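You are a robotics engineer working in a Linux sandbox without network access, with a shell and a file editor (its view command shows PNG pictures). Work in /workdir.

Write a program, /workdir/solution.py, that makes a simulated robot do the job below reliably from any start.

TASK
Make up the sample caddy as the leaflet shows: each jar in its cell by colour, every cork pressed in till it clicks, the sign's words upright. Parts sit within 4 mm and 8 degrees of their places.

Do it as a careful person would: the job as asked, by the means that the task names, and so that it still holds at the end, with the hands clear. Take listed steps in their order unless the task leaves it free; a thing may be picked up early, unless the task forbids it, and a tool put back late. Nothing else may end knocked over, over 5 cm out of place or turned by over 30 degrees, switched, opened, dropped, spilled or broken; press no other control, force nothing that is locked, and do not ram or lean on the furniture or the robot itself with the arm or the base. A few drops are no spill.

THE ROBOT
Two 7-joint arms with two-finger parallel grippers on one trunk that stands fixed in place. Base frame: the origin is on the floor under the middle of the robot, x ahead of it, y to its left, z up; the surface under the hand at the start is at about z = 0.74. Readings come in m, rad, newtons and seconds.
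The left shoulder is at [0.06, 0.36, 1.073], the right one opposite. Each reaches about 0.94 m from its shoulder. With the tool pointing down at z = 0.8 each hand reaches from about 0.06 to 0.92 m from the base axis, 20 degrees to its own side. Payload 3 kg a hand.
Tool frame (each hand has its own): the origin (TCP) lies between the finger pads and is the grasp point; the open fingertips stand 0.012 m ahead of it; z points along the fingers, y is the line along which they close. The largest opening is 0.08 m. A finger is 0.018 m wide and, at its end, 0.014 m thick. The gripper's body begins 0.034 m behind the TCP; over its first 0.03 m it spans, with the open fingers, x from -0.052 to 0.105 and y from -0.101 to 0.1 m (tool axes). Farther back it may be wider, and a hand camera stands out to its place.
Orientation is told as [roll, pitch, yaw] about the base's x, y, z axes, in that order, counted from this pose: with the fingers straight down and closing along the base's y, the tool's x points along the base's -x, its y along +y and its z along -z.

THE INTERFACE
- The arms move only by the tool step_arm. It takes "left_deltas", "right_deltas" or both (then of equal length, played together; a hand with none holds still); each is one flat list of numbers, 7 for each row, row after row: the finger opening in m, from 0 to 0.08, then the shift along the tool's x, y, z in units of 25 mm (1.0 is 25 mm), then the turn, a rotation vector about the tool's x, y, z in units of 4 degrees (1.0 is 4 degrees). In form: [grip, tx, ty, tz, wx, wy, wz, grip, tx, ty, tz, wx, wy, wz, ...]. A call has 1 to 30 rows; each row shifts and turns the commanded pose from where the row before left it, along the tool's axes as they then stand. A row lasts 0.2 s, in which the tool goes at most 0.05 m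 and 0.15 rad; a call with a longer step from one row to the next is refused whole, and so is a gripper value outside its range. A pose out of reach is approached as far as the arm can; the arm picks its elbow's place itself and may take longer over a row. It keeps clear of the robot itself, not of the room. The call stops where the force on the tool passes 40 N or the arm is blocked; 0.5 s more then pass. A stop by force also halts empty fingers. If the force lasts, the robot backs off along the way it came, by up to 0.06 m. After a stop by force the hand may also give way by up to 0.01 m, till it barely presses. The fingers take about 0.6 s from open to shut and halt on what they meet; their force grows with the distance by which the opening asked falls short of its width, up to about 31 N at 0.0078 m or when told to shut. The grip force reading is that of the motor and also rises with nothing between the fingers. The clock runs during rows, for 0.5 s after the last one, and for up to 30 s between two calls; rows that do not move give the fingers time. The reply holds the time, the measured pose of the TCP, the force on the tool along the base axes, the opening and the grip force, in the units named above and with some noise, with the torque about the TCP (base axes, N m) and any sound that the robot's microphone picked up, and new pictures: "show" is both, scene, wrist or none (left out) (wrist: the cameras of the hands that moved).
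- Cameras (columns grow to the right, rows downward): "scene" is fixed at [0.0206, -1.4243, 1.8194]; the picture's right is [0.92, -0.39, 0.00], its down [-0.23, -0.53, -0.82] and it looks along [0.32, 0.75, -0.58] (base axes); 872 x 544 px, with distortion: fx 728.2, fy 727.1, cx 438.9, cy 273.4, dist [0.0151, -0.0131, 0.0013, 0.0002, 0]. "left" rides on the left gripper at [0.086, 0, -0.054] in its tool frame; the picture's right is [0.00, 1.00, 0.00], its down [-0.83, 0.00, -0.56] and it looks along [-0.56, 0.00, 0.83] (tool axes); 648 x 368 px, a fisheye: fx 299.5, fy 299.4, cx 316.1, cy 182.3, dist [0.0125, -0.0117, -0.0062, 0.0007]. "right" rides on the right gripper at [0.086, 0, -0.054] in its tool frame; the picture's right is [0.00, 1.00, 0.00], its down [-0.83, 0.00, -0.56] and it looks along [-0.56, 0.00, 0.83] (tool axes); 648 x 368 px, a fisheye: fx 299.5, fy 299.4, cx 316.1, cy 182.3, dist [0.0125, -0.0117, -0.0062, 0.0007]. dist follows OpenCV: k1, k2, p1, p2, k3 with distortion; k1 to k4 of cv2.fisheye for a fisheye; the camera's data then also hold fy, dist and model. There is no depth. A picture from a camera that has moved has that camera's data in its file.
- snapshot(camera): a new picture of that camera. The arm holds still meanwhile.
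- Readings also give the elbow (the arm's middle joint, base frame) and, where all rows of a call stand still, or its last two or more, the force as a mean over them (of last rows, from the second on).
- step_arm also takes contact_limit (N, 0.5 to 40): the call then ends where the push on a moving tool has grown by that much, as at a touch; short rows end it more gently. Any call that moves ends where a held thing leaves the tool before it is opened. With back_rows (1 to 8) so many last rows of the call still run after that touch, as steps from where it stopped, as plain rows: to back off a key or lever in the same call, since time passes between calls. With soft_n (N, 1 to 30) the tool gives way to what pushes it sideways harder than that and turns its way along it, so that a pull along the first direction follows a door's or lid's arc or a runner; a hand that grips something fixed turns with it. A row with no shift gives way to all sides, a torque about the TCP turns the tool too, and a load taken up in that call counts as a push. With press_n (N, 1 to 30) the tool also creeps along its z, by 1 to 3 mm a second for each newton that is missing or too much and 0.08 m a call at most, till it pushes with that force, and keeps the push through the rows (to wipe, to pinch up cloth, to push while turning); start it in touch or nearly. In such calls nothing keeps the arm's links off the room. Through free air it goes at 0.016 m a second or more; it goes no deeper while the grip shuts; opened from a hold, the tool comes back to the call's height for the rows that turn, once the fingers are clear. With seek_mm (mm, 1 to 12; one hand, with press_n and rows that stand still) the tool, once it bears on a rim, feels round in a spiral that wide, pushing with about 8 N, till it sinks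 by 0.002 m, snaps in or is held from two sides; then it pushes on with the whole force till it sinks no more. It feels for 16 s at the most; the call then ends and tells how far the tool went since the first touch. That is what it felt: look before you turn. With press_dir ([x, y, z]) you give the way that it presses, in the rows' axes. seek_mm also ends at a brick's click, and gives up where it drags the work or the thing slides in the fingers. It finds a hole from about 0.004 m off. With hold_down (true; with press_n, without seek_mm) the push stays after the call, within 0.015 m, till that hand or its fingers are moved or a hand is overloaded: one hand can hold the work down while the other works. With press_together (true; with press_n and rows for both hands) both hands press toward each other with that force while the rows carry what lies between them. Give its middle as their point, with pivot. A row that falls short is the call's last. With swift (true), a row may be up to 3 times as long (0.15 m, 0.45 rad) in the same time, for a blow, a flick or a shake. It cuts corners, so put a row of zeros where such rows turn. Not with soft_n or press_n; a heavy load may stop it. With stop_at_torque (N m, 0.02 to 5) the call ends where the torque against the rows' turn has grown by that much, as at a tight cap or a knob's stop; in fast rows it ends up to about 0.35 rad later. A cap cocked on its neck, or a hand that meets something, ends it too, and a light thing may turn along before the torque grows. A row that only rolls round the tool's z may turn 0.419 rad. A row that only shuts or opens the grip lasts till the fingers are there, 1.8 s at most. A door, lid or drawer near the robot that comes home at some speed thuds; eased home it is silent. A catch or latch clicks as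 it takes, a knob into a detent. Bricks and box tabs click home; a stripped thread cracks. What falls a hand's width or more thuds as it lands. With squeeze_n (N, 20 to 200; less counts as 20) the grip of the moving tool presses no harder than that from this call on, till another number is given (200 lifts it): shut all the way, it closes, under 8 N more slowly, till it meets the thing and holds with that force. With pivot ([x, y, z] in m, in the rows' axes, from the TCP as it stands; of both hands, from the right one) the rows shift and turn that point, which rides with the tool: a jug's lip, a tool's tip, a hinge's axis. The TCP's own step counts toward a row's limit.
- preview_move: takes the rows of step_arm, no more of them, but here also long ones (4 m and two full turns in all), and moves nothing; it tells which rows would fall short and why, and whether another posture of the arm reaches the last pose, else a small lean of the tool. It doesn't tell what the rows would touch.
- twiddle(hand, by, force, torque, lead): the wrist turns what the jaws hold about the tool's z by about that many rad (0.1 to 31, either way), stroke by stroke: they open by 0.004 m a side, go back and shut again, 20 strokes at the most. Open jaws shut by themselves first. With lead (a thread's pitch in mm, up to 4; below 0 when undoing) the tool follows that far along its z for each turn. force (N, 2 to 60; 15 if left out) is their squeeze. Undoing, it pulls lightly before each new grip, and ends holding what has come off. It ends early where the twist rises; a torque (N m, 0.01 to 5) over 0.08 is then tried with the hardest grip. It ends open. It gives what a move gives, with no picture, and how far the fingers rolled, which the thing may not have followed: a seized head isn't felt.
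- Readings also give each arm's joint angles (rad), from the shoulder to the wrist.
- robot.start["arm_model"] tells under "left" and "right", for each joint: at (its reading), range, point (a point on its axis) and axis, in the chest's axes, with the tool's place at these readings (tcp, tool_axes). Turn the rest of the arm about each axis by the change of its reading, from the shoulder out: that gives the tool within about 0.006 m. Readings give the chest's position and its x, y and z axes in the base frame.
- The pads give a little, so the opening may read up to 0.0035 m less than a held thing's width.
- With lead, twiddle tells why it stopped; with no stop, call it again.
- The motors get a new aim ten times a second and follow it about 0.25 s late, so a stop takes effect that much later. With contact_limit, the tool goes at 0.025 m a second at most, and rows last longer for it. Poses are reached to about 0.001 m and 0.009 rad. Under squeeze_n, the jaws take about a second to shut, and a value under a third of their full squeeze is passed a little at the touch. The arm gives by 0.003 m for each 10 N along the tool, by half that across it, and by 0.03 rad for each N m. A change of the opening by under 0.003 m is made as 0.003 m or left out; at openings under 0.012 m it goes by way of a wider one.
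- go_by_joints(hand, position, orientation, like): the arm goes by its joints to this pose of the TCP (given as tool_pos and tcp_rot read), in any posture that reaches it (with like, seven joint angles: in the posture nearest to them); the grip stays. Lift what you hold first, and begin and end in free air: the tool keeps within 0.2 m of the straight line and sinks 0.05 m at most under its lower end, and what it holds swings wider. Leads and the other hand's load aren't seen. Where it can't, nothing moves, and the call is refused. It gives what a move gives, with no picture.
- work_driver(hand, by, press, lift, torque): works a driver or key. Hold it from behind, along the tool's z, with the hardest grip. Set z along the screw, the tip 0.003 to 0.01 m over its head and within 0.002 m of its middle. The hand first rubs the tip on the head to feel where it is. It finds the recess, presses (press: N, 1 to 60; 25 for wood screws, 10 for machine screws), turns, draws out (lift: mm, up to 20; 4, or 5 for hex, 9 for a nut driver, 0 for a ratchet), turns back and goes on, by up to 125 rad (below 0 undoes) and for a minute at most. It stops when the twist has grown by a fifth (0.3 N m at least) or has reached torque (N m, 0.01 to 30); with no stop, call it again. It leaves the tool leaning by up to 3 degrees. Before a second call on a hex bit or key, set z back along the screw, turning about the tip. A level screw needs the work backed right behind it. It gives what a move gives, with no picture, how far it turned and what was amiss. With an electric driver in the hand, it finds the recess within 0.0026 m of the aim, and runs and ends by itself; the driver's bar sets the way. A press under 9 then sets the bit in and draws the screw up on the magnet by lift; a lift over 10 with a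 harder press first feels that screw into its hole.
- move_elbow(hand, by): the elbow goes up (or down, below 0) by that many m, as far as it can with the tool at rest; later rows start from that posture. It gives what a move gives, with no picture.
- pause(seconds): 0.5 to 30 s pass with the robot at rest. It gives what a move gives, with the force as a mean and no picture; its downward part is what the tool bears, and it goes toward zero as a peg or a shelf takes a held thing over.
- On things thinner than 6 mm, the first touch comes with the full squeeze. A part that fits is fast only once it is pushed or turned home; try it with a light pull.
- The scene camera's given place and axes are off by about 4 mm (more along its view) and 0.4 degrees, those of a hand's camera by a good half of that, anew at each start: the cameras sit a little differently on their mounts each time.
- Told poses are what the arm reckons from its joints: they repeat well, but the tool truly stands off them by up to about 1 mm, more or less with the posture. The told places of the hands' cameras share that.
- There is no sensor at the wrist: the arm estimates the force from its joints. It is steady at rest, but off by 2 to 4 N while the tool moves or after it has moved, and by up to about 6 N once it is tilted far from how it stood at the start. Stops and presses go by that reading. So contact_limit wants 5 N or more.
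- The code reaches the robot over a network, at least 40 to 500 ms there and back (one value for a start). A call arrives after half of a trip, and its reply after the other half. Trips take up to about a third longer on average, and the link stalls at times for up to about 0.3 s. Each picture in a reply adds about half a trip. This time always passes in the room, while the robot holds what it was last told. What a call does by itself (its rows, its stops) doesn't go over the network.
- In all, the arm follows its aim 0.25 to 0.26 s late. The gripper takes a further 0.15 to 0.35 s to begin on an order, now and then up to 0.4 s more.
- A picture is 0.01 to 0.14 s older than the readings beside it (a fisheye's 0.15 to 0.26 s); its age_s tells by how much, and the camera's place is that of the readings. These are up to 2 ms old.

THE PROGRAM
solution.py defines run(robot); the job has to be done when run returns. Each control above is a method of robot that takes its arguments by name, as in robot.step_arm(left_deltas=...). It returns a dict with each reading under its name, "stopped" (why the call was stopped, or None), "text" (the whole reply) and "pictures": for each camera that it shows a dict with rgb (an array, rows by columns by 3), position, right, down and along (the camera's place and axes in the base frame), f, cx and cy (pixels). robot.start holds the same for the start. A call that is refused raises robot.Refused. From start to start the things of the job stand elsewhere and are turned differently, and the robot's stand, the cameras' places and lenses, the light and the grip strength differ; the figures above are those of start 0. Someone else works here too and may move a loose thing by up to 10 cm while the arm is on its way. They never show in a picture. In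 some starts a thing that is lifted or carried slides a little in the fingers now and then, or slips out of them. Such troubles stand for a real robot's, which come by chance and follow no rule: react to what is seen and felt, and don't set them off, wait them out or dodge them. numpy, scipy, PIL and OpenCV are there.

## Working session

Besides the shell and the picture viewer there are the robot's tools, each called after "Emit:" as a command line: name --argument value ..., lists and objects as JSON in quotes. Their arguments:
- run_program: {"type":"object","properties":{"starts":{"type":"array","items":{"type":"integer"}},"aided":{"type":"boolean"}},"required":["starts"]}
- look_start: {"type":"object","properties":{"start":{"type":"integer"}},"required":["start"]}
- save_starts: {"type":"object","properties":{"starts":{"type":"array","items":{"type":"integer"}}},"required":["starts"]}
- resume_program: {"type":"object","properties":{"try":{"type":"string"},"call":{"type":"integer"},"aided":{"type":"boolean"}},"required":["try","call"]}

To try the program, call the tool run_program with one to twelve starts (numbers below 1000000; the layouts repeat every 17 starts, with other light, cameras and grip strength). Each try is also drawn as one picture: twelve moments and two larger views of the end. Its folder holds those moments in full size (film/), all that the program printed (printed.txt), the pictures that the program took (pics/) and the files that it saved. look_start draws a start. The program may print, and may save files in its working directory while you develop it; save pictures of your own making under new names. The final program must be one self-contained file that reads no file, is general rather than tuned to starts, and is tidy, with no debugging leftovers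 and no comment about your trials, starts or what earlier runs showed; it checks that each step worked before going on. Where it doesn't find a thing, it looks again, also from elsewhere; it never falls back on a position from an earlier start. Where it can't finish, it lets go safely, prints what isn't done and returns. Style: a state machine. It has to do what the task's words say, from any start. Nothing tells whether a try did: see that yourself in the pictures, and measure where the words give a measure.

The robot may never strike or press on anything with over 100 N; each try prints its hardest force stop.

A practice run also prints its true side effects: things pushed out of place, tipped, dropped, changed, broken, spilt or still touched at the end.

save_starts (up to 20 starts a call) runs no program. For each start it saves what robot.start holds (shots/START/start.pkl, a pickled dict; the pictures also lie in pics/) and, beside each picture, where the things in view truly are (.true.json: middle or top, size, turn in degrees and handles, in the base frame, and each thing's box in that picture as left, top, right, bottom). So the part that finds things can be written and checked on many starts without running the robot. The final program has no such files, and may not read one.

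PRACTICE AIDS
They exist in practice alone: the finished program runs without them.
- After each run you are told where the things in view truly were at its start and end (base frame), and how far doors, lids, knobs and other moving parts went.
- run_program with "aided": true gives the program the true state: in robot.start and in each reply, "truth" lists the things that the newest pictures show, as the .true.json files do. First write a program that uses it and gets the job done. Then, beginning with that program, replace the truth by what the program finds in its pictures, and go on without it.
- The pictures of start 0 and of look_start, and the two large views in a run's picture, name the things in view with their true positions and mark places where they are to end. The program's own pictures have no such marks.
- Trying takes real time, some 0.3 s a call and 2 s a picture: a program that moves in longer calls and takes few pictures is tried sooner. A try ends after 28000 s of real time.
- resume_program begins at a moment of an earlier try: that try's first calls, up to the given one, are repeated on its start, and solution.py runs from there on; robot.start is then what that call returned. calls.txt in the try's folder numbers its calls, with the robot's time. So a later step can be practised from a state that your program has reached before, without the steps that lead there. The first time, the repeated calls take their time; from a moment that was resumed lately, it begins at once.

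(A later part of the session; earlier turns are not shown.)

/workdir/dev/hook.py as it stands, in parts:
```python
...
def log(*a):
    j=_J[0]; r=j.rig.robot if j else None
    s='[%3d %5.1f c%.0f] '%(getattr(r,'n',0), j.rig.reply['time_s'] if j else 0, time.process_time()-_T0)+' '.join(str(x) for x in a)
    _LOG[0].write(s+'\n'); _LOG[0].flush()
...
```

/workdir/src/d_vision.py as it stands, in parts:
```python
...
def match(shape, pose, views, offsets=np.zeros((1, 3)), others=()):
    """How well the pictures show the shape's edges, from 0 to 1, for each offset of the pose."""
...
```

Emit:
run_program --starts '[35,40,41,42,44,46,48,49,34,38,45,47]' --aided true

```text
start 35: the program ran to its end; ended at 7746 s after 3463 calls; force stops 0; side effects: none; picture: runs/014_start35/film.png
truly, at the start (base frame, m): sample caddy middle [0.742, 0.166, 0.762], turned -177.0 degrees; long divider middle [0.791, -0.122, 0.768], turned -90.0 degrees; short divider middle [0.746, -0.122, 0.768], turned -90.0 degrees; short divider middle [0.701, -0.122, 0.768], turned -90.0 degrees; sample jar middle [0.642, 0.433, 0.778], turned -96.0 degrees; sample jar middle [0.762, 0.548, 0.778], turned 139.0 degrees; sample jar middle [0.563, 0.452, 0.778], turned 89.0 degrees; sample jar middle [0.787, 0.329, 0.778], turned -117.0 degrees; sample jar middle [0.696, 0.297, 0.778], turned 157.0 degrees; sample jar middle [0.808, 0.435, 0.778], turned -173.0 degrees; sample spoon middle [0.786, -0.272, 0.802], turned -90.0 degrees; header sign middle [0.836, -0.122, 0.805], turned -90.0 degrees; cork stopper middle [0.525, 0.185, 0.751], turned 129.0 degrees; cork stopper middle [0.795, 0.056, 0.751], turned 59.0 degrees; cork stopper middle [0.656, -0.35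, 0.756], turned 171.0 degrees; cork stopper middle [0.654, 0.041, 0.751], turned 127.0 degrees
truly, at the end (base frame, m): sample caddy middle [0.416, 0.02, 0.762], turned -90.0 degrees; long divider middle [0.408, 0.036, 0.774], turned -90.0 degrees; short divider middle [0.408, 0.011, 0.774], turned 180.0 degrees; short divider middle [0.409, 0.06, 0.774], turned 180.0 degrees; sample jar middle [0.434, 0.084, 0.784], turned -97.0 degrees; sample jar middle [0.435, 0.036, 0.784], turned 138.0 degrees; sample jar middle [0.434, -0.014, 0.784], turned 89.0 degrees; sample jar middle [0.384, 0.086, 0.784], turned -118.0 degrees; sample jar middle [0.384, 0.037, 0.784], turned 157.0 degrees; sample jar middle [0.385, -0.014, 0.784], turned -172.0 degrees; sample spoon middle [0.408, -0.06, 0.808], turned -91.0 degrees; header sign middle [0.472, 0.035, 0.811], turned -90.0 degrees; cork stopper middle [0.434, -0.014, 0.816], turned 128.0 degrees; cork stopper middle [0.45, 0.27, 0.751], turned 30.0 degrees; cork stopper middle [0.434, 0.084, 0.816], turned -80.0 degrees; cork stopper middle [0.385, -0.014, 0.816], turned 126.0 degrees
Giving up: the right hand finds no place to look from.
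Not done: cork of the orange jar

start 40: the program ran to its end; ended at 999 s after 422 calls; force stops 0; side effects: none; picture: runs/014_start40/film.png
truly, at the start (base frame, m): sample caddy middle [0.729, 0.013, 0.762], turned 171.0 degrees; long divider middle [0.791, -0.222, 0.768], turned -90.0 degrees; short divider middle [0.746, -0.222, 0.768], turned -90.0 degrees; short divider middle [0.701, -0.222, 0.768], turned -90.0 degrees; sample jar middle [0.611, 0.322, 0.778], turned 35.0 degrees; sample jar middle [0.796, 0.504, 0.761], turned -177.0 degrees; sample jar middle [0.665, 0.395, 0.778], turned -36.0 degrees; sample jar middle [0.758, 0.186, 0.778], turned -54.0 degrees; sample jar middle [0.663, 0.237, 0.778], turned 8.0 degrees; sample jar middle [0.818, 0.313, 0.778], turned 160.0 degrees; sample spoon middle [0.786, -0.372, 0.802], turned -90.0 degrees; header sign middle [0.836, -0.222, 0.805], turned -90.0 degrees; cork stopper middle [0.893, -0.421, 0.756], turned 111.0 degrees; cork stopper middle [0.578, -0.382, 0.759], turned -85.0 degrees; cork stopper middle [0.704, -0.344, 0.759], turned 79.0 degrees; cork stopper middle [0.567, 0.031, 0.751], turned -24.0 degrees
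truly, at the end (base frame, m): sample caddy middle [0.411, 0.018, 0.762], turned -90.0 degrees; long divider middle [0.469, -0.27, 0.741], turned -92.0 degrees; short divider middle [0.404, 0.01, 0.774], turned -180.0 degrees; short divider middle [0.403, 0.059, 0.774], turned -180.0 degrees; sample jar middle [0.428, 0.083, 0.784], turned 35.0 degrees; sample jar middle [0.796, 0.504, 0.761], turned -177.0 degrees; sample jar middle [0.429, -0.016, 0.784], turned -34.0 degrees; sample jar middle [0.378, 0.084, 0.784], turned -54.0 degrees; sample jar middle [0.379, 0.036, 0.784], turned 15.0 degrees; sample jar middle [0.379, -0.014, 0.784], turned 161.0 degrees; sample spoon middle [0.404, -0.061, 0.808], turned -90.0 degrees; header sign middle [0.466, 0.035, 0.811], turned -90.0 degrees; cork stopper middle [0.893, -0.421, 0.756], turned 111.0 degrees; cork stopper middle [0.44, -0.195, 0.751], turned -40.0 degrees; cork stopper middle [0.379, 0.036, 0.816], turned 78.0 degrees; cork stopper middle [0.429, -0.016, 0.816], turned -39.0 degrees
Giving up: the left hand finds no place to look from.
Giving up: the yellow jar is not where it was.
Giving up: the left hand finds no place to look from.
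Giving up: the left hand finds no place to look from.
Not done: long divider, yellow jar, cork of the yellow jar, cork of the green jar, cork of the purple jar

start 41: the program ran to its end; ended at 1352 s after 537 calls; force stops 0; side effects: none; picture: runs/014_start41/film.png
truly, at the start (base frame, m): sample caddy middle [0.765, -0.029, 0.762], turned -109.0 degrees; long divider middle [0.841, -0.272, 0.768], turned -90.0 degrees; short divider middle [0.796, -0.272, 0.768], turned -90.0 degrees; short divider middle [0.751, -0.272, 0.768], turned -90.0 degrees; sample jar middle [0.639, 0.321, 0.778], turned 51.0 degrees; sample jar middle [0.859, 0.372, 0.778], turned 98.0 degrees; sample jar middle [0.667, 0.462, 0.77], turned 165.0 degrees; sample jar middle [0.785, 0.165, 0.778], turned -64.0 degrees; sample jar middle [0.64, 0.166, 0.778], turned 89.0 degrees; sample jar middle [0.801, 0.258, 0.778], turned -90.0 degrees; sample spoon middle [0.836, -0.422, 0.802], turned -90.0 degrees; header sign middle [0.886, -0.272, 0.805], turned -90.0 degrees; cork stopper middle [0.52, -0.345, 0.751], turned -130.0 degrees; cork stopper middle [0.541, -0.255, 0.751], turned 123.0 degrees; cork stopper middle [0.594, -0.11, 0.751], turned 93.0 degrees; cork stopper middle [0.847, -0.503, 0.751], turned -150.0 degrees
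truly, at the end (base frame, m): sample caddy middle [0.41, 0.022, 0.762], turned -90.0 degrees; long divider middle [0.402, 0.038, 0.774], turned -90.0 degrees; short divider middle [0.402, 0.014, 0.774], turned 180.0 degrees; short divider middle [0.402, 0.063, 0.774], turned 180.0 degrees; sample jar middle [0.428, 0.087, 0.784], turned 51.0 degrees; sample jar middle [0.428, 0.037, 0.784], turned 99.0 degrees; sample jar middle [0.427, -0.011, 0.784], turned 165.0 degrees; sample jar middle [0.379, 0.088, 0.784], turned -64.0 degrees; sample jar middle [0.379, 0.038, 0.784], turned 89.0 degrees; sample jar middle [0.378, -0.009, 0.784], turned -89.0 degrees; sample spoon middle [0.402, -0.058, 0.808], turned -90.0 degrees; header sign middle [0.466, 0.038, 0.811], turned -90.0 degrees; cork stopper middle [0.464, -0.364, 0.751], turned -102.0 degrees; cork stopper middle [0.448, -0.205, 0.751], turned 102.0 degrees; cork stopper middle [0.429, -0.283, 0.751], turned 78.0 degrees; cork stopper middle [0.428, 0.037, 0.816], turned -137.0 degrees
Giving up: the left hand finds no place to look from.
Giving up: the left hand finds no place to look from.
Giving up: the left hand finds no place to look from.
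Giving up: stopped in row 4 (left hand): the arm was blocked; the commanded pose is now the measured one.
Not done: cork of the red jar, cork of the green jar, cork of the orange jar, cork of the purple jar

start 42: the program ran to its end; ended at 848 s after 373 calls; force stops 0; side effects: none; picture: runs/014_start42/film.png
truly, at the start (base frame, m): sample caddy middle [0.751, 0.069, 0.762], turned 145.0 degrees; long divider middle [0.841, -0.172, 0.768], turned -90.0 degrees; short divider middle [0.796, -0.172, 0.768], turned -90.0 degrees; short divider middle [0.751, -0.172, 0.768], turned -90.0 degrees; sample jar middle [0.613, 0.378, 0.778], turned -132.0 degrees; sample jar middle [0.806, 0.479, 0.778], turned 77.0 degrees; sample jar middle [0.686, 0.53, 0.77], turned 64.0 degrees; sample jar middle [0.788, 0.306, 0.778], turned 48.0 degrees; sample jar middle [0.608, 0.27, 0.778], turned -136.0 degrees; sample jar middle [0.833, 0.386, 0.778], turned -60.0 degrees; sample spoon middle [0.836, -0.322, 0.802], turned -90.0 degrees; header sign middle [0.886, -0.172, 0.805], turned -90.0 degrees; cork stopper middle [0.583, 0.006, 0.751], turned 45.0 degrees; cork stopper middle [0.599, -0.324, 0.759], turned -124.0 degrees; cork stopper middle [0.609, -0.109, 0.759], turned -11.0 degrees; cork stopper middle [0.688, -0.162, 0.759], turned -22.0 degrees
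truly, at the end (base frame, m): sample caddy middle [0.411, 0.022, 0.762], turned -90.0 degrees; long divider middle [0.403, 0.037, 0.774], turned -90.0 degrees; short divider middle [0.403, 0.013, 0.774], turned 180.0 degrees; short divider middle [0.403, 0.062, 0.774], turned 180.0 degrees; sample jar middle [0.429, 0.086, 0.784], turned -134.0 degrees; sample jar middle [0.428, 0.038, 0.784], turned 78.0 degrees; sample jar middle [0.429, -0.012, 0.784], turned 62.0 degrees; sample jar middle [0.38, 0.087, 0.784], turned 48.0 degrees; sample jar middle [0.379, 0.037, 0.784], turned -136.0 degrees; sample jar middle [0.378, -0.011, 0.784], turned -60.0 degrees; sample spoon middle [0.402, -0.059, 0.808], turned -90.0 degrees; header sign middle [0.467, 0.038, 0.811], turned -90.0 degrees; cork stopper middle [0.428, 0.038, 0.816], turned 44.0 degrees; cork stopper middle [0.379, 0.037, 0.816], turned -123.0 degrees; cork stopper middle [0.378, -0.011, 0.816], turned -11.0 degrees; cork stopper middle [0.429, 0.086, 0.816], turned -22.0 degrees

start 44: the program ran to its end; ended at 1380 s after 531 calls; force stops 1, the hardest at 40 N; side effects: none; picture: runs/014_start44/film.png
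truly, at the start (base frame, m): sample caddy middle [0.721, 0.005, 0.762], turned -98.0 degrees; long divider middle [0.791, -0.222, 0.768], turned -90.0 degrees; short divider middle [0.746, -0.222, 0.768], turned -90.0 degrees; short divider middle [0.701, -0.222, 0.768], turned -90.0 degrees; sample jar middle [0.58, 0.273, 0.778], turned -90.0 degrees; sample jar middle [0.771, 0.376, 0.778], turned 26.0 degrees; sample jar middle [0.587, 0.384, 0.778], turned -150.0 degrees; sample jar middle [0.777, 0.238, 0.778], turned 67.0 degrees; sample jar middle [0.609, 0.204, 0.778], turned 20.0 degrees; sample jar middle [0.751, 0.308, 0.778], turned -90.0 degrees; sample spoon middle [0.786, -0.372, 0.802], turned -90.0 degrees; header sign middle [0.836, -0.222, 0.805], turned -90.0 degrees; cork stopper middle [0.926, -0.236, 0.751], turned -51.0 degrees; cork stopper middle [0.775, -0.436, 0.755], turned -140.0 degrees; cork stopper middle [0.907, -0.324, 0.751], turned 38.0 degrees; cork stopper middle [0.729, -0.336, 0.759], turned -3.0 degrees
truly, at the end (base frame, m): sample caddy middle [0.404, 0.017, 0.762], turned -91.0 degrees; long divider middle [0.397, 0.033, 0.774], turned -91.0 degrees; short divider middle [0.397, 0.009, 0.774], turned 179.0 degrees; short divider middle [0.397, 0.058, 0.774], turned 179.0 degrees; sample jar middle [0.423, 0.081, 0.784], turned -134.0 degrees; sample jar middle [0.421, 0.032, 0.784], turned 25.0 degrees; sample jar middle [0.422, -0.016, 0.784], turned -150.0 degrees; sample jar middle [0.374, 0.082, 0.784], turned 67.0 degrees; sample jar middle [0.373, 0.034, 0.784], turned 19.0 degrees; sample jar middle [0.374, -0.014, 0.784], turned -98.0 degrees; sample spoon middle [0.395, -0.063, 0.808], turned -90.0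 degrees; header sign middle [0.46, 0.032, 0.811], turned -91.0 degrees; cork stopper middle [0.926, -0.236, 0.751], turned -51.0 degrees; cork stopper middle [0.373, 0.034, 0.816], turned 155.0 degrees; cork stopper middle [0.421, 0.032, 0.816], turned -8.0 degrees; cork stopper middle [0.448, -0.271, 0.751], turned -2.0 degrees
Giving up: the left hand finds no place to look from.
Giving up: a cork is out of reach.
Not done: cork of the green jar, cork of the purple jar

start 46: the program ran to its end; ended at 1266 s after 446 calls; force stops 0; side effects: none; picture: runs/014_start46/film.png
truly, at the start (base frame, m): sample caddy middle [0.76, 0.041, 0.762], turned -15.0 degrees; long divider middle [0.841, -0.172, 0.768], turned -90.0 degrees; short divider middle [0.796, -0.172, 0.768], turned -90.0 degrees; short divider middle [0.751, -0.172, 0.768], turned -90.0 degrees; sample jar middle [0.611, 0.335, 0.778], turned -60.0 degrees; sample jar middle [0.801, 0.506, 0.778], turned 24.0 degrees; sample jar middle [0.63, 0.485, 0.778], turned -54.0 degrees; sample jar middle [0.787, 0.276, 0.778], turned -117.0 degrees; sample jar middle [0.644, 0.261, 0.778], turned 2.0 degrees; sample jar middle [0.814, 0.357, 0.778], turned -157.0 degrees; sample spoon middle [0.836, -0.322, 0.802], turned -90.0 degrees; header sign middle [0.886, -0.172, 0.805], turned -90.0 degrees; cork stopper middle [0.588, -0.262, 0.759], turned 7.0 degrees; cork stopper middle [0.78, -0.439, 0.751], turned 173.0 degrees; cork stopper middle [0.591, -0.213, 0.759], turned -99.0 degrees; cork stopper middle [0.58, 0.119, 0.751], turned -10.0 degrees
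truly, at the end (base frame, m): sample caddy middle [0.407, 0.02, 0.762], turned -89.0 degrees; long divider middle [0.399, 0.036, 0.774], turned -89.0 degrees; short divider middle [0.4, 0.011, 0.774], turned -179.0 degrees; short divider middle [0.399, 0.06, 0.774], turned -179.0 degrees; sample jar middle [0.424, 0.084, 0.784], turned -58.0 degrees; sample jar middle [0.424, 0.035, 0.784], turned 21.0 degrees; sample jar middle [0.424, -0.013, 0.784], turned -54.0 degrees; sample jar middle [0.375, 0.085, 0.784], turned -118.0 degrees; sample jar middle [0.376, 0.034, 0.784], turned 4.0 degrees; sample jar middle [0.376, -0.013, 0.784], turned -161.0 degrees; sample spoon middle [0.4, -0.061, 0.808], turned -91.0 degrees; header sign middle [0.462, 0.037, 0.811], turned -89.0 degrees; cork stopper middle [0.424, -0.191, 0.751], turned 22.0 degrees; cork stopper middle [0.693, -0.309, 0.759], turned -180.0 degrees; cork stopper middle [0.375, 0.085, 0.816], turned -99.0 degrees; cork stopper middle [0.45, -0.27, 0.751], turned -4.0 degrees
Giving up: the left hand finds no place to look from.
Giving up: the left hand finds no place to look from.
Giving up: the cork of the green jar is not where it was.
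Giving up: the left hand finds no place to look from.
Not done: cork of the red jar, cork of the yellow jar, cork of the green jar, cork of the orange jar

start 48: the program ran to its end; ended at 1749 s after 619 calls; force stops 0; side effects: none; picture: runs/014_start48/film.png
truly, at the start (base frame, m): sample caddy middle [0.735, 0.119, 0.762], turned -74.0 degrees; long divider middle [0.791, -0.122, 0.768], turned -90.0 degrees; short divider middle [0.746, -0.122, 0.768], turned -90.0 degrees; short divider middle [0.701, -0.122, 0.768], turned -90.0 degrees; sample jar middle [0.548, 0.415, 0.778], turned 167.0 degrees; sample jar middle [0.727, 0.493, 0.778], turned 133.0 degrees; sample jar middle [0.574, 0.504, 0.778], turned 24.0 degrees; sample jar middle [0.785, 0.311, 0.778], turned -143.0 degrees; sample jar middle [0.589, 0.089, 0.77], turned 135.0 degrees; sample jar middle [0.751, 0.408, 0.778], turned -90.0 degrees; sample spoon middle [0.786, -0.272, 0.802], turned -90.0 degrees; header sign middle [0.836, -0.122, 0.805], turned -90.0 degrees; cork stopper middle [0.717, -0.225, 0.759], turned 71.0 degrees; cork stopper middle [0.564, 0.023, 0.751], turned -74.0 degrees; cork stopper middle [0.783, -0.386, 0.751], turned 86.0 degrees; cork stopper middle [0.556, -0.371, 0.751], turned 4.0 degrees
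truly, at the end (base frame, m): sample caddy middle [0.411, 0.112, 0.762], turned -90.0 degrees; long divider middle [0.403, 0.128, 0.774], turned -90.0 degrees; short divider middle [0.45, -0.291, 0.741], turned -180.0 degrees; short divider middle [0.403, 0.152, 0.774], turned -180.0 degrees; sample jar middle [0.428, 0.178, 0.784], turned 168.0 degrees; sample jar middle [0.428, 0.128, 0.784], turned 133.0 degrees; sample jar middle [0.429, 0.08, 0.784], turned 24.0 degrees; sample jar middle [0.379, 0.177, 0.784], turned -144.0 degrees; sample jar middle [0.379, 0.128, 0.784], turned 135.0 degrees; sample jar middle [0.379, 0.079, 0.784], turned -90.0 degrees; sample spoon middle [0.404, 0.032, 0.808], turned -90.0 degrees; header sign middle [0.468, 0.128, 0.811], turned -90.0 degrees; cork stopper middle [0.428, 0.178, 0.816], turned 101.0 degrees; cork stopper middle [0.451, -0.345, 0.751], turned -59.0 degrees; cork stopper middle [0.379, 0.079, 0.816], turned 91.0 degrees; cork stopper middle [0.556, -0.371, 0.751], turned 4.0 degrees
Giving up: the left hand finds no place to look from.
Giving up: the left hand finds no place to look from.
Giving up: the left hand finds no place to look from.
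Giving up: the cork of the orange jar is not found.
Giving up: the cork of the purple jar is not found.
Not done: second short divider, cork of the red jar, cork of the yellow jar, cork of the orange jar, cork of the purple jar

start 49: the program ran to its end; ended at 1893 s after 767 calls; force stops 0; side effects: none; picture: runs/014_start49/film.png
truly, at the start (base frame, m): sample caddy middle [0.746, 0.068, 0.762], turned -90.0 degrees; long divider middle [0.841, -0.172, 0.768], turned -90.0 degrees; short divider middle [0.796, -0.172, 0.768], turned -90.0 degrees; short divider middle [0.751, -0.172, 0.768], turned -90.0 degrees; sample jar middle [0.621, 0.423, 0.778], turned -155.0 degrees; sample jar middle [0.839, 0.47, 0.778], turned 104.0 degrees; sample jar middle [0.718, 0.476, 0.778], turned 52.0 degrees; sample jar middle [0.767, 0.216, 0.778], turned -52.0 degrees; sample jar middle [0.618, 0.228, 0.778], turned -40.0 degrees; sample jar middle [0.806, 0.387, 0.778], turned -91.0 degrees; sample spoon middle [0.836, -0.322, 0.802], turned -90.0 degrees; header sign middle [0.886, -0.172, 0.805], turned -90.0 degrees; cork stopper middle [0.776, -0.052, 0.756], turned -172.0 degrees; cork stopper middle [0.713, -0.156, 0.759], turned -113.0 degrees; cork stopper middle [0.583, 0.007, 0.751], turned -78.0 degrees; cork stopper middle [0.537, -0.077, 0.751], turned -80.0 degrees
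truly, at the end (base frame, m): sample caddy middle [0.409, 0.017, 0.762], turned -89.0 degrees; long divider middle [0.401, 0.033, 0.774], turned -89.0 degrees; short divider middle [0.401, 0.009, 0.774], turned -179.0 degrees; short divider middle [0.401, 0.058, 0.774], turned -179.0 degrees; sample jar middle [0.425, 0.083, 0.784], turned -153.0 degrees; sample jar middle [0.425, 0.033, 0.784], turned 104.0 degrees; sample jar middle [0.425, -0.015, 0.784], turned 56.0 degrees; sample jar middle [0.376, 0.081, 0.784], turned -52.0 degrees; sample jar middle [0.376, 0.033, 0.784], turned -40.0 degrees; sample jar middle [0.378, -0.017, 0.784], turned -90.0 degrees; sample spoon middle [0.402, -0.063, 0.808], turned -89.0 degrees; header sign middle [0.465, 0.035, 0.811], turned -89.0 degrees; cork stopper middle [0.415, -0.343, 0.751], turned 123.0 degrees; cork stopper middle [0.376, 0.033, 0.816], turned -104.0 degrees; cork stopper middle [0.425, -0.015, 0.816], turned -76.0 degrees; cork stopper middle [0.451, -0.269, 0.751], turned -112.0 degrees
Giving up: the left hand finds no place to look from.
Giving up: the left hand finds no place to look from.
Not done: cork of the yellow jar, cork of the purple jar

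start 34: the program ran to its end; ended at 1138 s after 469 calls; force stops 0; side effects: none; picture: runs/014_start34/film.png
truly, at the start (base frame, m): sample caddy middle [0.655, -0.043, 0.762], turned 12.0 degrees; long divider middle [0.791, -0.272, 0.768], turned -90.0 degrees; short divider middle [0.746, -0.272, 0.768], turned -90.0 degrees; short divider middle [0.701, -0.272, 0.768], turned -90.0 degrees; sample jar middle [0.624, 0.237, 0.778], turned -80.0 degrees; sample jar middle [0.709, 0.365, 0.778], turned 70.0 degrees; sample jar middle [0.61, 0.387, 0.778], turned -141.0 degrees; sample jar middle [0.736, 0.165, 0.778], turned -15.0 degrees; sample jar middle [0.535, 0.061, 0.761], turned 175.0 degrees; sample jar middle [0.751, 0.258, 0.778], turned -90.0 degrees; sample spoon middle [0.786, -0.422, 0.802], turned -90.0 degrees; header sign middle [0.836, -0.272, 0.805], turned -90.0 degrees; cork stopper middle [0.411, -0.384, 0.751], turned 25.0 degrees; cork stopper middle [0.894, -0.285, 0.756], turned 64.0 degrees; cork stopper middle [0.458, -0.023, 0.751], turned -99.0 degrees; cork stopper middle [0.819, -0.081, 0.751], turned 173.0 degrees
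truly, at the end (base frame, m): sample caddy middle [0.411, -0.174, 0.762], turned -89.0 degrees; long divider middle [0.403, -0.158, 0.774], turned -89.0 degrees; short divider middle [0.404, -0.183, 0.774], turned -179.0 degrees; short divider middle [0.403, -0.134, 0.774], turned -179.0 degrees; sample jar middle [0.429, -0.108, 0.784], turned -79.0 degrees; sample jar middle [0.428, -0.159, 0.784], turned 71.0 degrees; sample jar middle [0.429, -0.206, 0.784], turned -140.0 degrees; sample jar middle [0.379, -0.109, 0.784], turned -14.0 degrees; sample jar middle [0.379, -0.158, 0.784], turned -101.0 degrees; sample jar middle [0.38, -0.208, 0.784], turned -93.0 degrees; sample spoon middle [0.404, -0.254, 0.808], turned -90.0 degrees; header sign middle [0.466, -0.157, 0.811], turned -89.0 degrees; cork stopper middle [0.428, -0.159, 0.816], turned 25.0 degrees; cork stopper middle [0.894, -0.285, 0.756], turned 64.0 degrees; cork stopper middle [0.429, -0.108, 0.816], turned -98.0 degrees; cork stopper middle [0.429, -0.206, 0.816], turned -160.0 degrees
Giving up: the left hand finds no place to look from.
Giving up: a cork is out of reach.
Not done: cork of the orange jar, cork of the purple jar

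start 38: the program ran to its end; ended at 932 s after 406 calls; force stops 0; side effects: none; picture: runs/014_start38/film.png
truly, at the start (base frame, m): sample caddy middle [0.763, 0.049, 0.762], turned 167.0 degrees; long divider middle [0.841, -0.172, 0.768], turned -90.0 degrees; short divider middle [0.796, -0.172, 0.768], turned -90.0 degrees; short divider middle [0.751, -0.172, 0.768], turned -90.0 degrees; sample jar middle [0.634, 0.38, 0.778], turned -81.0 degrees; sample jar middle [0.809, 0.474, 0.778], turned 23.0 degrees; sample jar middle [0.727, 0.555, 0.761], turned 171.0 degrees; sample jar middle [0.801, 0.268, 0.778], turned -90.0 degrees; sample jar middle [0.594, 0.266, 0.778], turned -113.0 degrees; sample jar middle [0.821, 0.38, 0.778], turned 34.0 degrees; sample spoon middle [0.836, -0.322, 0.802], turned -90.0 degrees; header sign middle [0.886, -0.172, 0.805], turned -90.0 degrees; cork stopper middle [0.42, -0.154, 0.751], turned -174.0 degrees; cork stopper middle [0.551, -0.003, 0.751], turned 147.0 degrees; cork stopper middle [0.892, -0.368, 0.759], turned -153.0 degrees; cork stopper middle [0.655, -0.111, 0.759], turned 50.0 degrees
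truly, at the end (base frame, m): sample caddy middle [0.41, 0.02, 0.762], turned -90.0 degrees; long divider middle [0.402, 0.036, 0.774], turned -90.0 degrees; short divider middle [0.402, 0.011, 0.774], turned -180.0 degrees; short divider middle [0.402, 0.06, 0.774], turned -180.0 degrees; sample jar middle [0.428, 0.085, 0.784], turned -81.0 degrees; sample jar middle [0.427, 0.037, 0.784], turned 22.0 degrees; sample jar middle [0.428, -0.013, 0.784], turned -78.0 degrees; sample jar middle [0.377, 0.086, 0.784], turned -90.0 degrees; sample jar middle [0.378, 0.036, 0.784], turned -113.0 degrees; sample jar middle [0.38, -0.012, 0.784], turned 34.0 degrees; sample spoon middle [0.402, -0.061, 0.808], turned -90.0 degrees; header sign middle [0.465, 0.036, 0.811], turned -90.0 degrees; cork stopper middle [0.428, -0.013, 0.816], turned -174.0 degrees; cork stopper middle [0.427, 0.037, 0.816], turned 176.0 degrees; cork stopper middle [0.428, 0.085, 0.816], turned -152.0 degrees; cork stopper middle [0.38, -0.012, 0.816], turned 51.0 degrees
Giving up: the left hand finds no place to look from.
Not done: cork of the orange jar

start 45: the program ran to its end; ended at 1481 s after 574 calls; force stops 0; side effects: none; picture: runs/014_start45/film.png
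truly, at the start (base frame, m): sample caddy middle [0.709, 0.06, 0.762], turned -5.0 degrees; long divider middle [0.841, -0.222, 0.768], turned -90.0 degrees; short divider middle [0.796, -0.222, 0.768], turned -90.0 degrees; short divider middle [0.751, -0.222, 0.768], turned -90.0 degrees; sample jar middle [0.647, 0.377, 0.778], turned -122.0 degrees; sample jar middle [0.854, 0.44, 0.778], turned 133.0 degrees; sample jar middle [0.628, 0.472, 0.775], turned -163.0 degrees; sample jar middle [0.792, 0.18, 0.778], turned -97.0 degrees; sample jar middle [0.61, 0.277, 0.778], turned 101.0 degrees; sample jar middle [0.811, 0.31, 0.778], turned 83.0 degrees; sample spoon middle [0.836, -0.372, 0.802], turned -90.0 degrees; header sign middle [0.886, -0.222, 0.805], turned -90.0 degrees; cork stopper middle [0.771, -0.402, 0.759], turned 70.0 degrees; cork stopper middle [0.547, -0.224, 0.751], turned 116.0 degrees; cork stopper middle [0.794, -0.471, 0.751], turned -32.0 degrees; cork stopper middle [0.568, 0.123, 0.751], turned 167.0 degrees
truly, at the end (base frame, m): sample caddy middle [0.411, 0.021, 0.762], turned -90.0 degrees; long divider middle [0.403, 0.038, 0.774], turned -90.0 degrees; short divider middle [0.713, -0.207, 0.758], turned -90.0 degrees; short divider middle [0.403, 0.062, 0.774], turned -180.0 degrees; sample jar middle [0.428, 0.087, 0.784], turned -121.0 degrees; sample jar middle [0.429, 0.038, 0.784], turned 133.0 degrees; sample jar middle [0.427, -0.011, 0.784], turned -162.0 degrees; sample jar middle [0.878, -0.008, 0.762], turned 131.0 degrees; sample jar middle [0.316, 0.363, 0.762], turned 155.0 degrees; sample jar middle [0.379, -0.012, 0.784], turned 83.0 degrees; sample spoon middle [0.403, -0.059, 0.808], turned -90.0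 degrees; header sign middle [0.466, 0.038, 0.811], turned -90.0 degrees; cork stopper middle [0.429, 0.038, 0.816], turned 85.0 degrees; cork stopper middle [0.515, -0.225, 0.751], turned 116.0 degrees; cork stopper middle [0.442, -0.274, 0.751], turned -48.0 degrees; cork stopper middle [0.427, -0.011, 0.816], turned 167.0 degrees
Giving up: the second short divider is not found.
Giving up: the orange jar is not found.
Giving up: the purple jar is out of reach.
Giving up: the left hand finds no place to look from.
Giving up: the rack did not come between the fingers.
Not done: second short divider, orange jar, purple jar, cork of the blue jar, cork of the orange jar, cork of the purple jar

start 47: the program ran to its end; ended at 556 s after 256 calls; force stops 0; side effects: caddy cork2 is still touched; picture: runs/014_start47/film.png
truly, at the start (base frame, m): sample caddy middle [0.707, 0.112, 0.762], turned 49.0 degrees; long divider middle [0.791, -0.122, 0.768], turned -90.0 degrees; short divider middle [0.746, -0.122, 0.768], turned -90.0 degrees; short divider middle [0.701, -0.122, 0.768], turned -90.0 degrees; sample jar middle [0.532, 0.363, 0.778], turned -5.0 degrees; sample jar middle [0.751, 0.498, 0.778], turned -90.0 degrees; sample jar middle [0.554, 0.54, 0.778], turned 77.0 degrees; sample jar middle [0.762, 0.286, 0.778], turned -55.0 degrees; sample jar middle [0.688, 0.344, 0.778], turned -94.0 degrees; sample jar middle [0.749, 0.42, 0.778], turned 52.0 degrees; sample spoon middle [0.786, -0.272, 0.802], turned -90.0 degrees; header sign middle [0.836, -0.122, 0.805], turned -90.0 degrees; cork stopper middle [0.621, -0.246, 0.759], turned -17.0 degrees; cork stopper middle [0.623, -0.317, 0.759], turned -49.0 degrees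; cork stopper middle [0.489, -0.026, 0.751], turned 119.0 degrees; cork stopper middle [0.488, 0.188, 0.751], turned -175.0 degrees
truly, at the end (base frame, m): sample caddy middle [0.41, -0.173, 0.762], turned -90.0 degrees; long divider middle [0.403, -0.157, 0.774], turned -90.0 degrees; short divider middle [0.403, -0.181, 0.774], turned 180.0 degrees; short divider middle [0.455, -0.344, 0.76], turned 180.0 degrees; sample jar middle [0.428, -0.108, 0.784], turned -7.0 degrees; sample jar middle [0.427, -0.157, 0.784], turned -95.0 degrees; sample jar middle [0.427, -0.207, 0.784], turned 79.0 degrees; sample jar middle [0.378, -0.107, 0.784], turned -62.0 degrees; sample jar middle [0.378, -0.157, 0.784], turned -95.0 degrees; sample jar middle [0.379, -0.206, 0.784], turned 52.0 degrees; sample spoon middle [0.785, -0.272, 0.802], turned -90.0 degrees; header sign middle [0.509, 0.271, 0.747], turned -90.0 degrees; cork stopper middle [0.62, -0.246, 0.759], turned -17.0 degrees; cork stopper middle [0.622, -0.317, 0.759], turned -49.0 degrees; cork stopper middle [0.427, -0.156, 0.855], turned 29.0 degrees; cork stopper middle [0.427, -0.207, 0.816], turned -175.0 degrees
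Giving up: the left hand finds no place to look from.
Giving up: the left hand finds no place to look from.
Giving up: there is no place to set the cork of the yellow jar down.
Not done: first short divider, cork of the yellow jar, cork of the green jar, cork of the blue jar, cork of the orange jar, cork of the purple jar, spoon, sign
```

```bash
cd /workdir && cat > dev/sumlog.py <<'E'
import sys,re,collections
def summ(d,maxn=40):
    L=open(d+'/log.txt').read().split('\n'); out=[]; cur=''
    cnt=collections.Counter()
    for l in L:
        m=re.match(r'\[\s*(\d+)\s+([\d.]+) c\d+\] (.*)',l)
        if not m:
            if l.strip(): out.append(l[:150])
            continue
        n,t,s=m.groups()
        if s.startswith('== '):
            cur=s[3:]
            if cur.split()[0] in('stand_up','make_way','find','give_up'): key=cur; 
            else: continue
        elif s.startswith('TROUBLE'): key='! '+cur.replace('cork of the','c').replace(' jar','').replace('divider','div')+': '+s[8:70]
        else: continue
        key=key.replace('cork of the','c').replace(' jar','')
        cnt[key]+=1
        if cnt[key]==1: out.append((n,key))
    print('###',d[5:],L[-2][:20])
    print('; '.join(o if isinstance(o,str) else '%s %s%s'%(o[0],o[1],' x%d'%cnt[o[1]] if cnt[o[1]]>1 else '') for o in out[:maxn]))
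for d in sys.argv[1:]: summ(d)
E
python3 dev/sumlog.py runs/014_start*
```

```text
### 014_start34 [469 1137.5 c120] EN
162 stand_up orange; 191 find c red; 279 ! insert c orange: the left hand finds no place to look from x11; 299 give_up c orange; 303 make_way c purple x11; 314 find c purple x8; 318 ! make_way c purple: a cork is out of reach x7; 335 ! make_way c purple: the cork is not where it was x3; 397 ! find c purple: the c purple is not found; 416 give_up c purple
### 014_start35 [3463 7745.4 c736] E
178 find c red x2; 193 ! take c red: the c red is not where it was; 220 ! insert c yellow: the left hand finds no place to look from x5; 248 stand_up c green; 273 ! take c blue: the c blue offers no grip; 310 ! insert c orange: the right hand finds no place to look from x11; 330 give_up c orange; 334 make_way c purple; 355 find c purple x8; 363 stand_up c purple x285; 1375 ! take c purple: the c purple is not where it was x3; 1673 ! take c purple: the c purple did not come between the fingers x4; 1756 ! take c purple: the c purple offers no grip
### 014_start38 [406 932.2 c40] END
123 stand_up red x2; 135 ! take red: the red is not where it was; 136 find red; 223 find c red; 242 ! insert c red: the left hand finds no place to look from x5; 287 ! insert c green: the left hand finds no place to look from; 325 ! insert c orange: the left hand finds no place to look from x11; 345 give_up c orange
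### 014_start40 [422 998.6 c47] END
49 ! insert long div: the long divider does not go in; 51 ! insert long div: the left hand finds no place to look from x10; 69 give_up long divider; 92 ! press first short div: the first short divider is not home x3; 171 ! take yellow: the yellow is not where it was x11; 172 find yellow x10; 211 give_up yellow; 236 ! take orange: the orange is not where it was; 237 find orange; 263 find c red; 299 ! insert c green: the left hand finds no place to look from x11; 319 give_up c green; 363 ! insert c purple: the left hand finds no place to look from x11; 383 give_up c purple
### 014_start41 [537 1351.8 c132] EN
188 find c red x8; 189 ! find c red: stopped in row 10 (left hand): the arm was blocked; the comman; 190 ! find c red: stopped in row 5 (left hand): the arm was blocked (forearm on ; 193 ! find c red: stopped in row 5 (left hand): the arm was blocked; the command x5; 224 ! insert c red: the left hand finds no place to look from x4; 230 give_up c red; 240 ! insert c yellow: the left hand finds no place to look from; 259 ! insert c green: the left hand finds no place to look from x11; 279 give_up c green; 288 ! insert c blue: the left hand finds no place to look from x10; 328 ! insert c orange: the left hand finds no place to look from x11; 348 give_up c orange; 354 make_way c purple x8; 356 ! make_way c purple: a cork is out of reach x6; 357 find c purple x10; 370 ! make_way c purple: the cork is not where it was; 388 ! find c purple: the c purple is not found x2; 472 ! make_way c purple: stopped in row 9 (left hand): the arm was blocked (forearm on ; 473 ! find c purple: stopped in row 4 (left hand): the arm was blocked; the command; 473 give_up c purple; 475 ! take spoon: stopped in row 3 (left hand): the arm was blocked; the command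; 477 ! take spoon: stopped in row 3 (left hand): the arm was blocked (forearm on  x5
### 014_start42 [373 847.4 c38] END
76 ! insert first short div: the left hand finds no place to look from; 194 find c red; 303 stand_up c purple x2
### 014_start44 [531 1379.5 c149] EN
133 ! insert green: the green has slipped out of the fingers; 134 find green; 189 find c red; 225 stand_up c yellow; 234 ! insert c yellow: the left hand finds no place to look from x5; 263 ! insert c green: the left hand finds no place to look from x11; 283 give_up c green; 295 ! insert c blue: the left hand finds no place to look from x7; 322 make_way c orange x2; 324 ! make_way c orange: a cork is out of reach; 333 stand_up c orange; 344 ! insert c orange: the left hand finds no place to look from x4; 364 find c purple x11; 368 make_way c purple x9; 370 ! make_way c purple: a cork is out of reach x9; 433 ! find c purple: the c purple is not found x2; 497 give_up c purple
### 014_start45 [574 1481.3 c60] END
90 ! insert second short div: the second short divider has slipped out of the fingers; 91 find second short divider x10; 93 ! find second short div: the second short divider is not found x10; 186 give_up second short divider; 243 ! insert orange: the orange has slipped out of the fingers; 244 find orange x10; 246 ! find orange: the orange is not found x6; 255 ! take orange: the orange is not where it was x2; 256 ! find orange: the left hand finds no place to look from x2; 324 give_up orange; 329 ! insert purple: the purple has slipped out of the fingers; 330 find purple x10; 332 ! take purple: the purple is out of reach x10; 350 give_up purple; 350 find c red; 386 ! insert c yellow: the left hand finds no place to look from; 422 ! insert c blue: the left hand finds no place to look from x11; 442 give_up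 c blue; 483 ! return_rack : the rack did not come between the fingers x11
### 014_start46 [446 1266.1 c193] EN
97 ! insert second short div: the left hand finds no place to look from; 193 find c red; 212 ! insert c red: the left hand finds no place to look from x11; 232 give_up c red; 241 ! insert c yellow: the c yellow has slipped out of the fingers; 242 find c yellow; 249 ! insert c yellow: the left hand finds no place to look from x10; 267 give_up c yellow; 272 ! take c green: the c green is not where it was x11; 273 find c green x10; 312 give_up c green; 313 ! take c blue: the c blue is not where it was x4; 314 find c blue x4; 349 ! take c orange: the c orange is not where it was x2; 350 find c orange x2; 361 ! insert c orange: the left hand finds no place to look from x9; 377 give_up c orange; 382 ! take c purple: the c purple is not where it was; 383 find c purple
### 014_start47 [256 555.9 c29] END
63 ! insert first short div: the left hand finds no place to look from x11; 83 give_up first short divider; 193 find c red; 229 ! insert c yellow: the left hand finds no place to look from x11; 249 give_up c yellow; 249 ! give_up c yellow: there is no place to set the c yellow down; 256 ! finish c yellow: there is no place to set the c yellow down
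### 014_start48 [619 1748.8 c223] EN
83 ! insert second short div: the left hand finds no place to look from x11; 103 give_up second short divider; 153 find blue; 193 find c red; 213 ! insert c red: the left hand finds no place to look from x11; 233 give_up c red; 242 ! insert c yellow: the left hand finds no place to look from x11; 262 give_up c yellow; 283 find c blue x9; 290 ! find c blue: the c blue is not found x5; 319 ! take c blue: the c blue is not where it was x3; 389 ! take c orange: the c orange is not where it was x4; 390 find c orange x10; 392 ! find c orange: the c orange is not found x7; 476 give_up c orange; 476 find c purple x11; 480 ! find c purple: the c purple is not found x9; 509 ! take c purple: the c purple is not where it was x2; 577 give_up c purple
### 014_start49 [767 1893.2 c104] EN
185 find c red; 209 ! insert c red: the left hand finds no place to look from x3; 232 ! insert c yellow: the left hand finds no place to look from x11; 252 give_up c yellow; 313 stand_up c purple x30; 685 ! take c purple: the c purple is not where it was; 686 find c purple; 703 ! insert c purple: the left hand finds no place to look from x10; 721 give_up c purple
```

```bash
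cd /workdir; for d in runs/014_start*; do echo "## $d"; python3 - $d <<'E'
import sys,re
L=open(sys.argv[1]+'/log.txt').read().split('\n'); seen={}
for l in L:
    m=re.match(r'\[\s*(\d+).*see_load (\d) (.*) score ([\d.]+) slid (\[.*?\]) (\[.*?\])\s*(.*)',l)
    if m:
        n,v,name,sc,sl,rot,rest=m.groups()
        s=[float(x) for x in sl[1:-1].split()]
        if (s[0]**2+s[2]**2)**.5>1.5 or v=='2':
            k=(name,v); seen[k]=seen.get(k,0)+1
            if seen[k]<=1 and name not in('spoon','sign'): print(n,v,name.replace('cork of the','c').replace(' jar','').replace(' divider',''),sc,sl,rot[1:-1].split()[1],re.sub(r'tilt (\d+) yaw \S+',r't\1',rest).replace('| vs truth','T').replace('| was','W'))
E
done
```

```text
## runs/014_start34
85 1 second short 0.85 [-1.6 1.0 4.1] -0.2 T [2.2 0.8 -3.7] t0 W  [0.5 -0.2 0.4] t0
86 2 second short 0.78 [-0.3 0.9 -0.2] -0.5 T [1.3 0.7 -0.1] t0 W  [1.0 -0.1 -0.3] t0
183 1 purple 0.73 [1.9 -0.5 -0.1] -0.3 T [-0.9 0.0 0.2] t0 W  [0.8 -1.0 0.1] t0
184 2 purple 0.77 [1.8 -0.8 -0.2] -0.3 T [-0.8 -0.2 0.1] t0 W  [1.0 -0.9 -0.1] t0
279 1 c orange 0.52 [-1.8 0.1 0.0] 0.0 W 
## runs/014_start35
63 1 first short 0.81 [-2.8 0.7 3.1] -0.4 T [2.3 0.5 -3.3] t0 W  [-0.5 -0.2 -0.2] t0
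64 2 first short 0.64 [-1.7 0.3 0.2] -1.2 T [1.2 0.3 -0.3] t0 W  [-0.5 -0.0 -0.1] t0
220 1 c yellow 0.56 [-1.6 -1.0 0.0] 0.0 W 
310 1 c orange 0.65 [-2.1 -1.0 -0.2] 0.1 T [0.2 -2.2 -0.3] t1 W  [-0.5 -0.0 -0.8] t1
## runs/014_start38
244 1 c red 0.59 [-1.8 0.9 0.0] 0.1 T [-0.0 1.6 -0.4] t3 W  [-0.7 -0.4 -0.4] t3
287 1 c green 0.57 [-2.0 0.3 -0.1] 0.0 T [-2.4 1.9 -0.9] t1 W  [-0.8 0.7 -1.0] t1
325 1 c orange 0.52 [-2.5 0.1 -0.0] -0.0 W 
## runs/014_start40
55 1 long 0.84 [-0.1 0.0 -1.8] -3.3 T [0.2 1.1 2.3] t3 W  [0.2 1.0 0.4] t3
111 1 first short 0.84 [-1.6 1.2 4.6] 19.0 T [2.0 1.4 -1.6] t18 W  [0.4 0.1 3.0] t18
115 2 first short 0.81 [-1.3 1.3 3.1] 18.0 T [1.7 1.4 -0.1] t18 W  [0.4 0.1 3.0] t18
299 1 c green 0.58 [-2.0 0.7 -0.1] -0.0 W 
345 1 c orange 0.64 [-1.5 -0.3 -0.1] 0.0 T [-1.4 2.3 -0.9] t3 W  [-1.0 0.9 -1.0] t3
363 1 c purple 0.62 [-2.1 0.4 -0.0] 0.1 T [1.6 1.8 -1.2] t1 W  [0.4 0.1 -1.2] t1
## runs/014_start41
224 1 c red 0.58 [-1.6 1.0 0.1] -0.1 T [2.0 2.1 -1.2] t5 W  [1.6 0.3 -1.1] t5
240 1 c yellow 0.66 [-2.0 -0.3 -0.2] -0.0 T [-0.7 2.0 -1.5] t1 W  [0.0 0.1 -1.4] t1
259 1 c green 0.55 [-1.7 0.8 0.1] 0.0 T [1.6 2.0 -1.0] t4 W  [1.0 0.3 -0.8] t4
288 1 c blue 0.63 [-2.0 0.0 -0.1] 0.1 W 
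328 1 c orange 0.57 [-2.2 1.0 -0.1] -0.0 T [1.5 1.7 -0.9] t3 W  [0.5 -0.6 -1.0] t3
## runs/014_start42
76 1 first short 0.83 [-0.4 0.8 -2.3] -2.0 T [1.3 0.6 2.3] t0 W  [0.9 -0.2 -0.0] t0
79 2 first short 0.68 [-1.3 0.5 -0.1] -0.1 T [2.8 0.5 -0.1] t0 W  [1.5 0.0 -0.2] t0
99 1 second short 0.84 [-0.4 0.6 -2.2] -2.0 T [1.0 -0.0 2.2] t0 W  [0.6 -0.6 -0.0] t0
100 2 second short 0.76 [-1.8 0.4 0.6] -1.4 T [3.1 -0.1 -0.5] t0 W  [1.3 -0.5 0.1] t0
## runs/014_start44
155 1 blue 0.70 [2.6 1.4 0.0] -0.2 T [-0.9 2.0 0.7] t2 W  [-0.1 -0.9 0.7] t2
156 2 blue 0.70 [2.8 0.9 0.2] -0.2 T [-0.9 2.0 -0.4] t2 W  [0.4 -0.6 -0.2] t2
234 1 c yellow 0.57 [-1.8 -0.2 0.1] 0.2 T [0.7 1.1 -0.5] t1 W  [-0.7 -0.1 -0.4] t1
263 1 c green 0.47 [-2.3 -1.6 -0.1] 0.1 T [0.8 -2.2 -0.9] t3 W  [0.4 0.5 -1.4] t3
295 1 c blue 0.48 [-1.3 0.5 3.2] -0.1 W 
344 1 c orange 0.60 [-1.9 -0.1 0.3] 0.2 T [0.2 0.1 0.4] t0 W  [-1.2 -1.2 0.7] t0
## runs/014_start45
193 1 red 0.71 [0.6 0.9 3.8] -0.4 T [0.1 0.7 0.8] t0 W  [0.6 -0.2 4.6] t0
194 2 red 0.71 [0.0 0.3 4.0] 0.2 T [-0.2 -0.1 0.4] t0 W  [-0.2 -0.4 4.4] t0
422 1 c blue 0.59 [-2.1 0.1 -0.0] -0.0 T [-0.5 0.4 -0.5] t2 W  [-1.9 -1.1 -0.5] t2
## runs/014_start46
76 1 first short 0.81 [-4.5 -0.4 3.1] -0.1 T [3.8 0.2 -3.6] t0 W  [-0.8 0.6 -0.5] t0
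77 2 first short 0.69 [-2.9 -0.3 -0.3] -0.6 T [2.2 0.3 -0.1] t0 W  [-0.7 0.6 -0.4] t0
97 1 second short 0.82 [-1.7 -0.1 -0.0] -0.4 T [1.4 -0.3 0.1] t0 W  [-0.3 -0.3 0.1] t0
212 1 c red 0.57 [-2.5 -1.1 0.1] 0.1 T [2.6 1.8 -1.2] t3 W  [0.1 0.7 -1.1] t3
249 1 c yellow 0.49 [-3.6 -1.0 -0.2] -0.0 W 
361 1 c orange 0.57 [-1.5 -0.8 -0.3] -0.1 T [2.8 0.7 -0.4] t0 W  [1.2 0.3 -0.7] t0
## runs/014_start47
63 1 first short 0.83 [0.7 0.9 2.6] -1.7 T [0.1 0.5 0.7] t0 W  [0.9 -0.4 3.3] t0
229 1 c yellow 0.63 [-2.5 -0.8 -0.1] 0.1 T [-1.3 2.6 -0.3] t2 W  [-0.1 0.2 -0.4] t2
## runs/014_start48
62 1 first short 0.79 [-3.5 0.0 4.1] 0.1 T [3.3 -0.2 -4.1] t0 W  [-0.2 -0.3 0.0] t0
63 2 first short 0.62 [-1.6 0.0 -0.5] -0.2 T [1.7 0.4 0.3] t0 W  [0.1 0.4 -0.2] t0
83 1 second short 0.82 [-2.9 0.1 2.1] -0.2 T [3.1 0.1 -2.2] t0 W  [0.2 -0.1 -0.1] t0
213 1 c red 0.57 [-2.6 -1.0 -0.0] 0.0 T [2.7 1.1 -1.3] t3 W  [0.1 0.0 -1.3] t3
242 1 c yellow 0.46 [-1.9 -0.6 0.0] 0.1 W 
## runs/014_start49
209 1 c red 0.58 [-1.6 -0.1 -0.1] 0.1 T [-0.1 -0.1 -0.7] t2 W  [-1.3 -1.2 -0.8] t2
232 1 c yellow 0.57 [-1.9 -1.2 0.3] 0.2 T [-0.3 -2.3 -0.4] t0 W  [-0.8 -0.1 -0.0] t0
703 1 c purple 0.62 [-2.1 0.6 -0.1] 0.0 T [0.0 0.2 -1.1] t4 W  [-1.0 -1.7 -1.2] t4
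```

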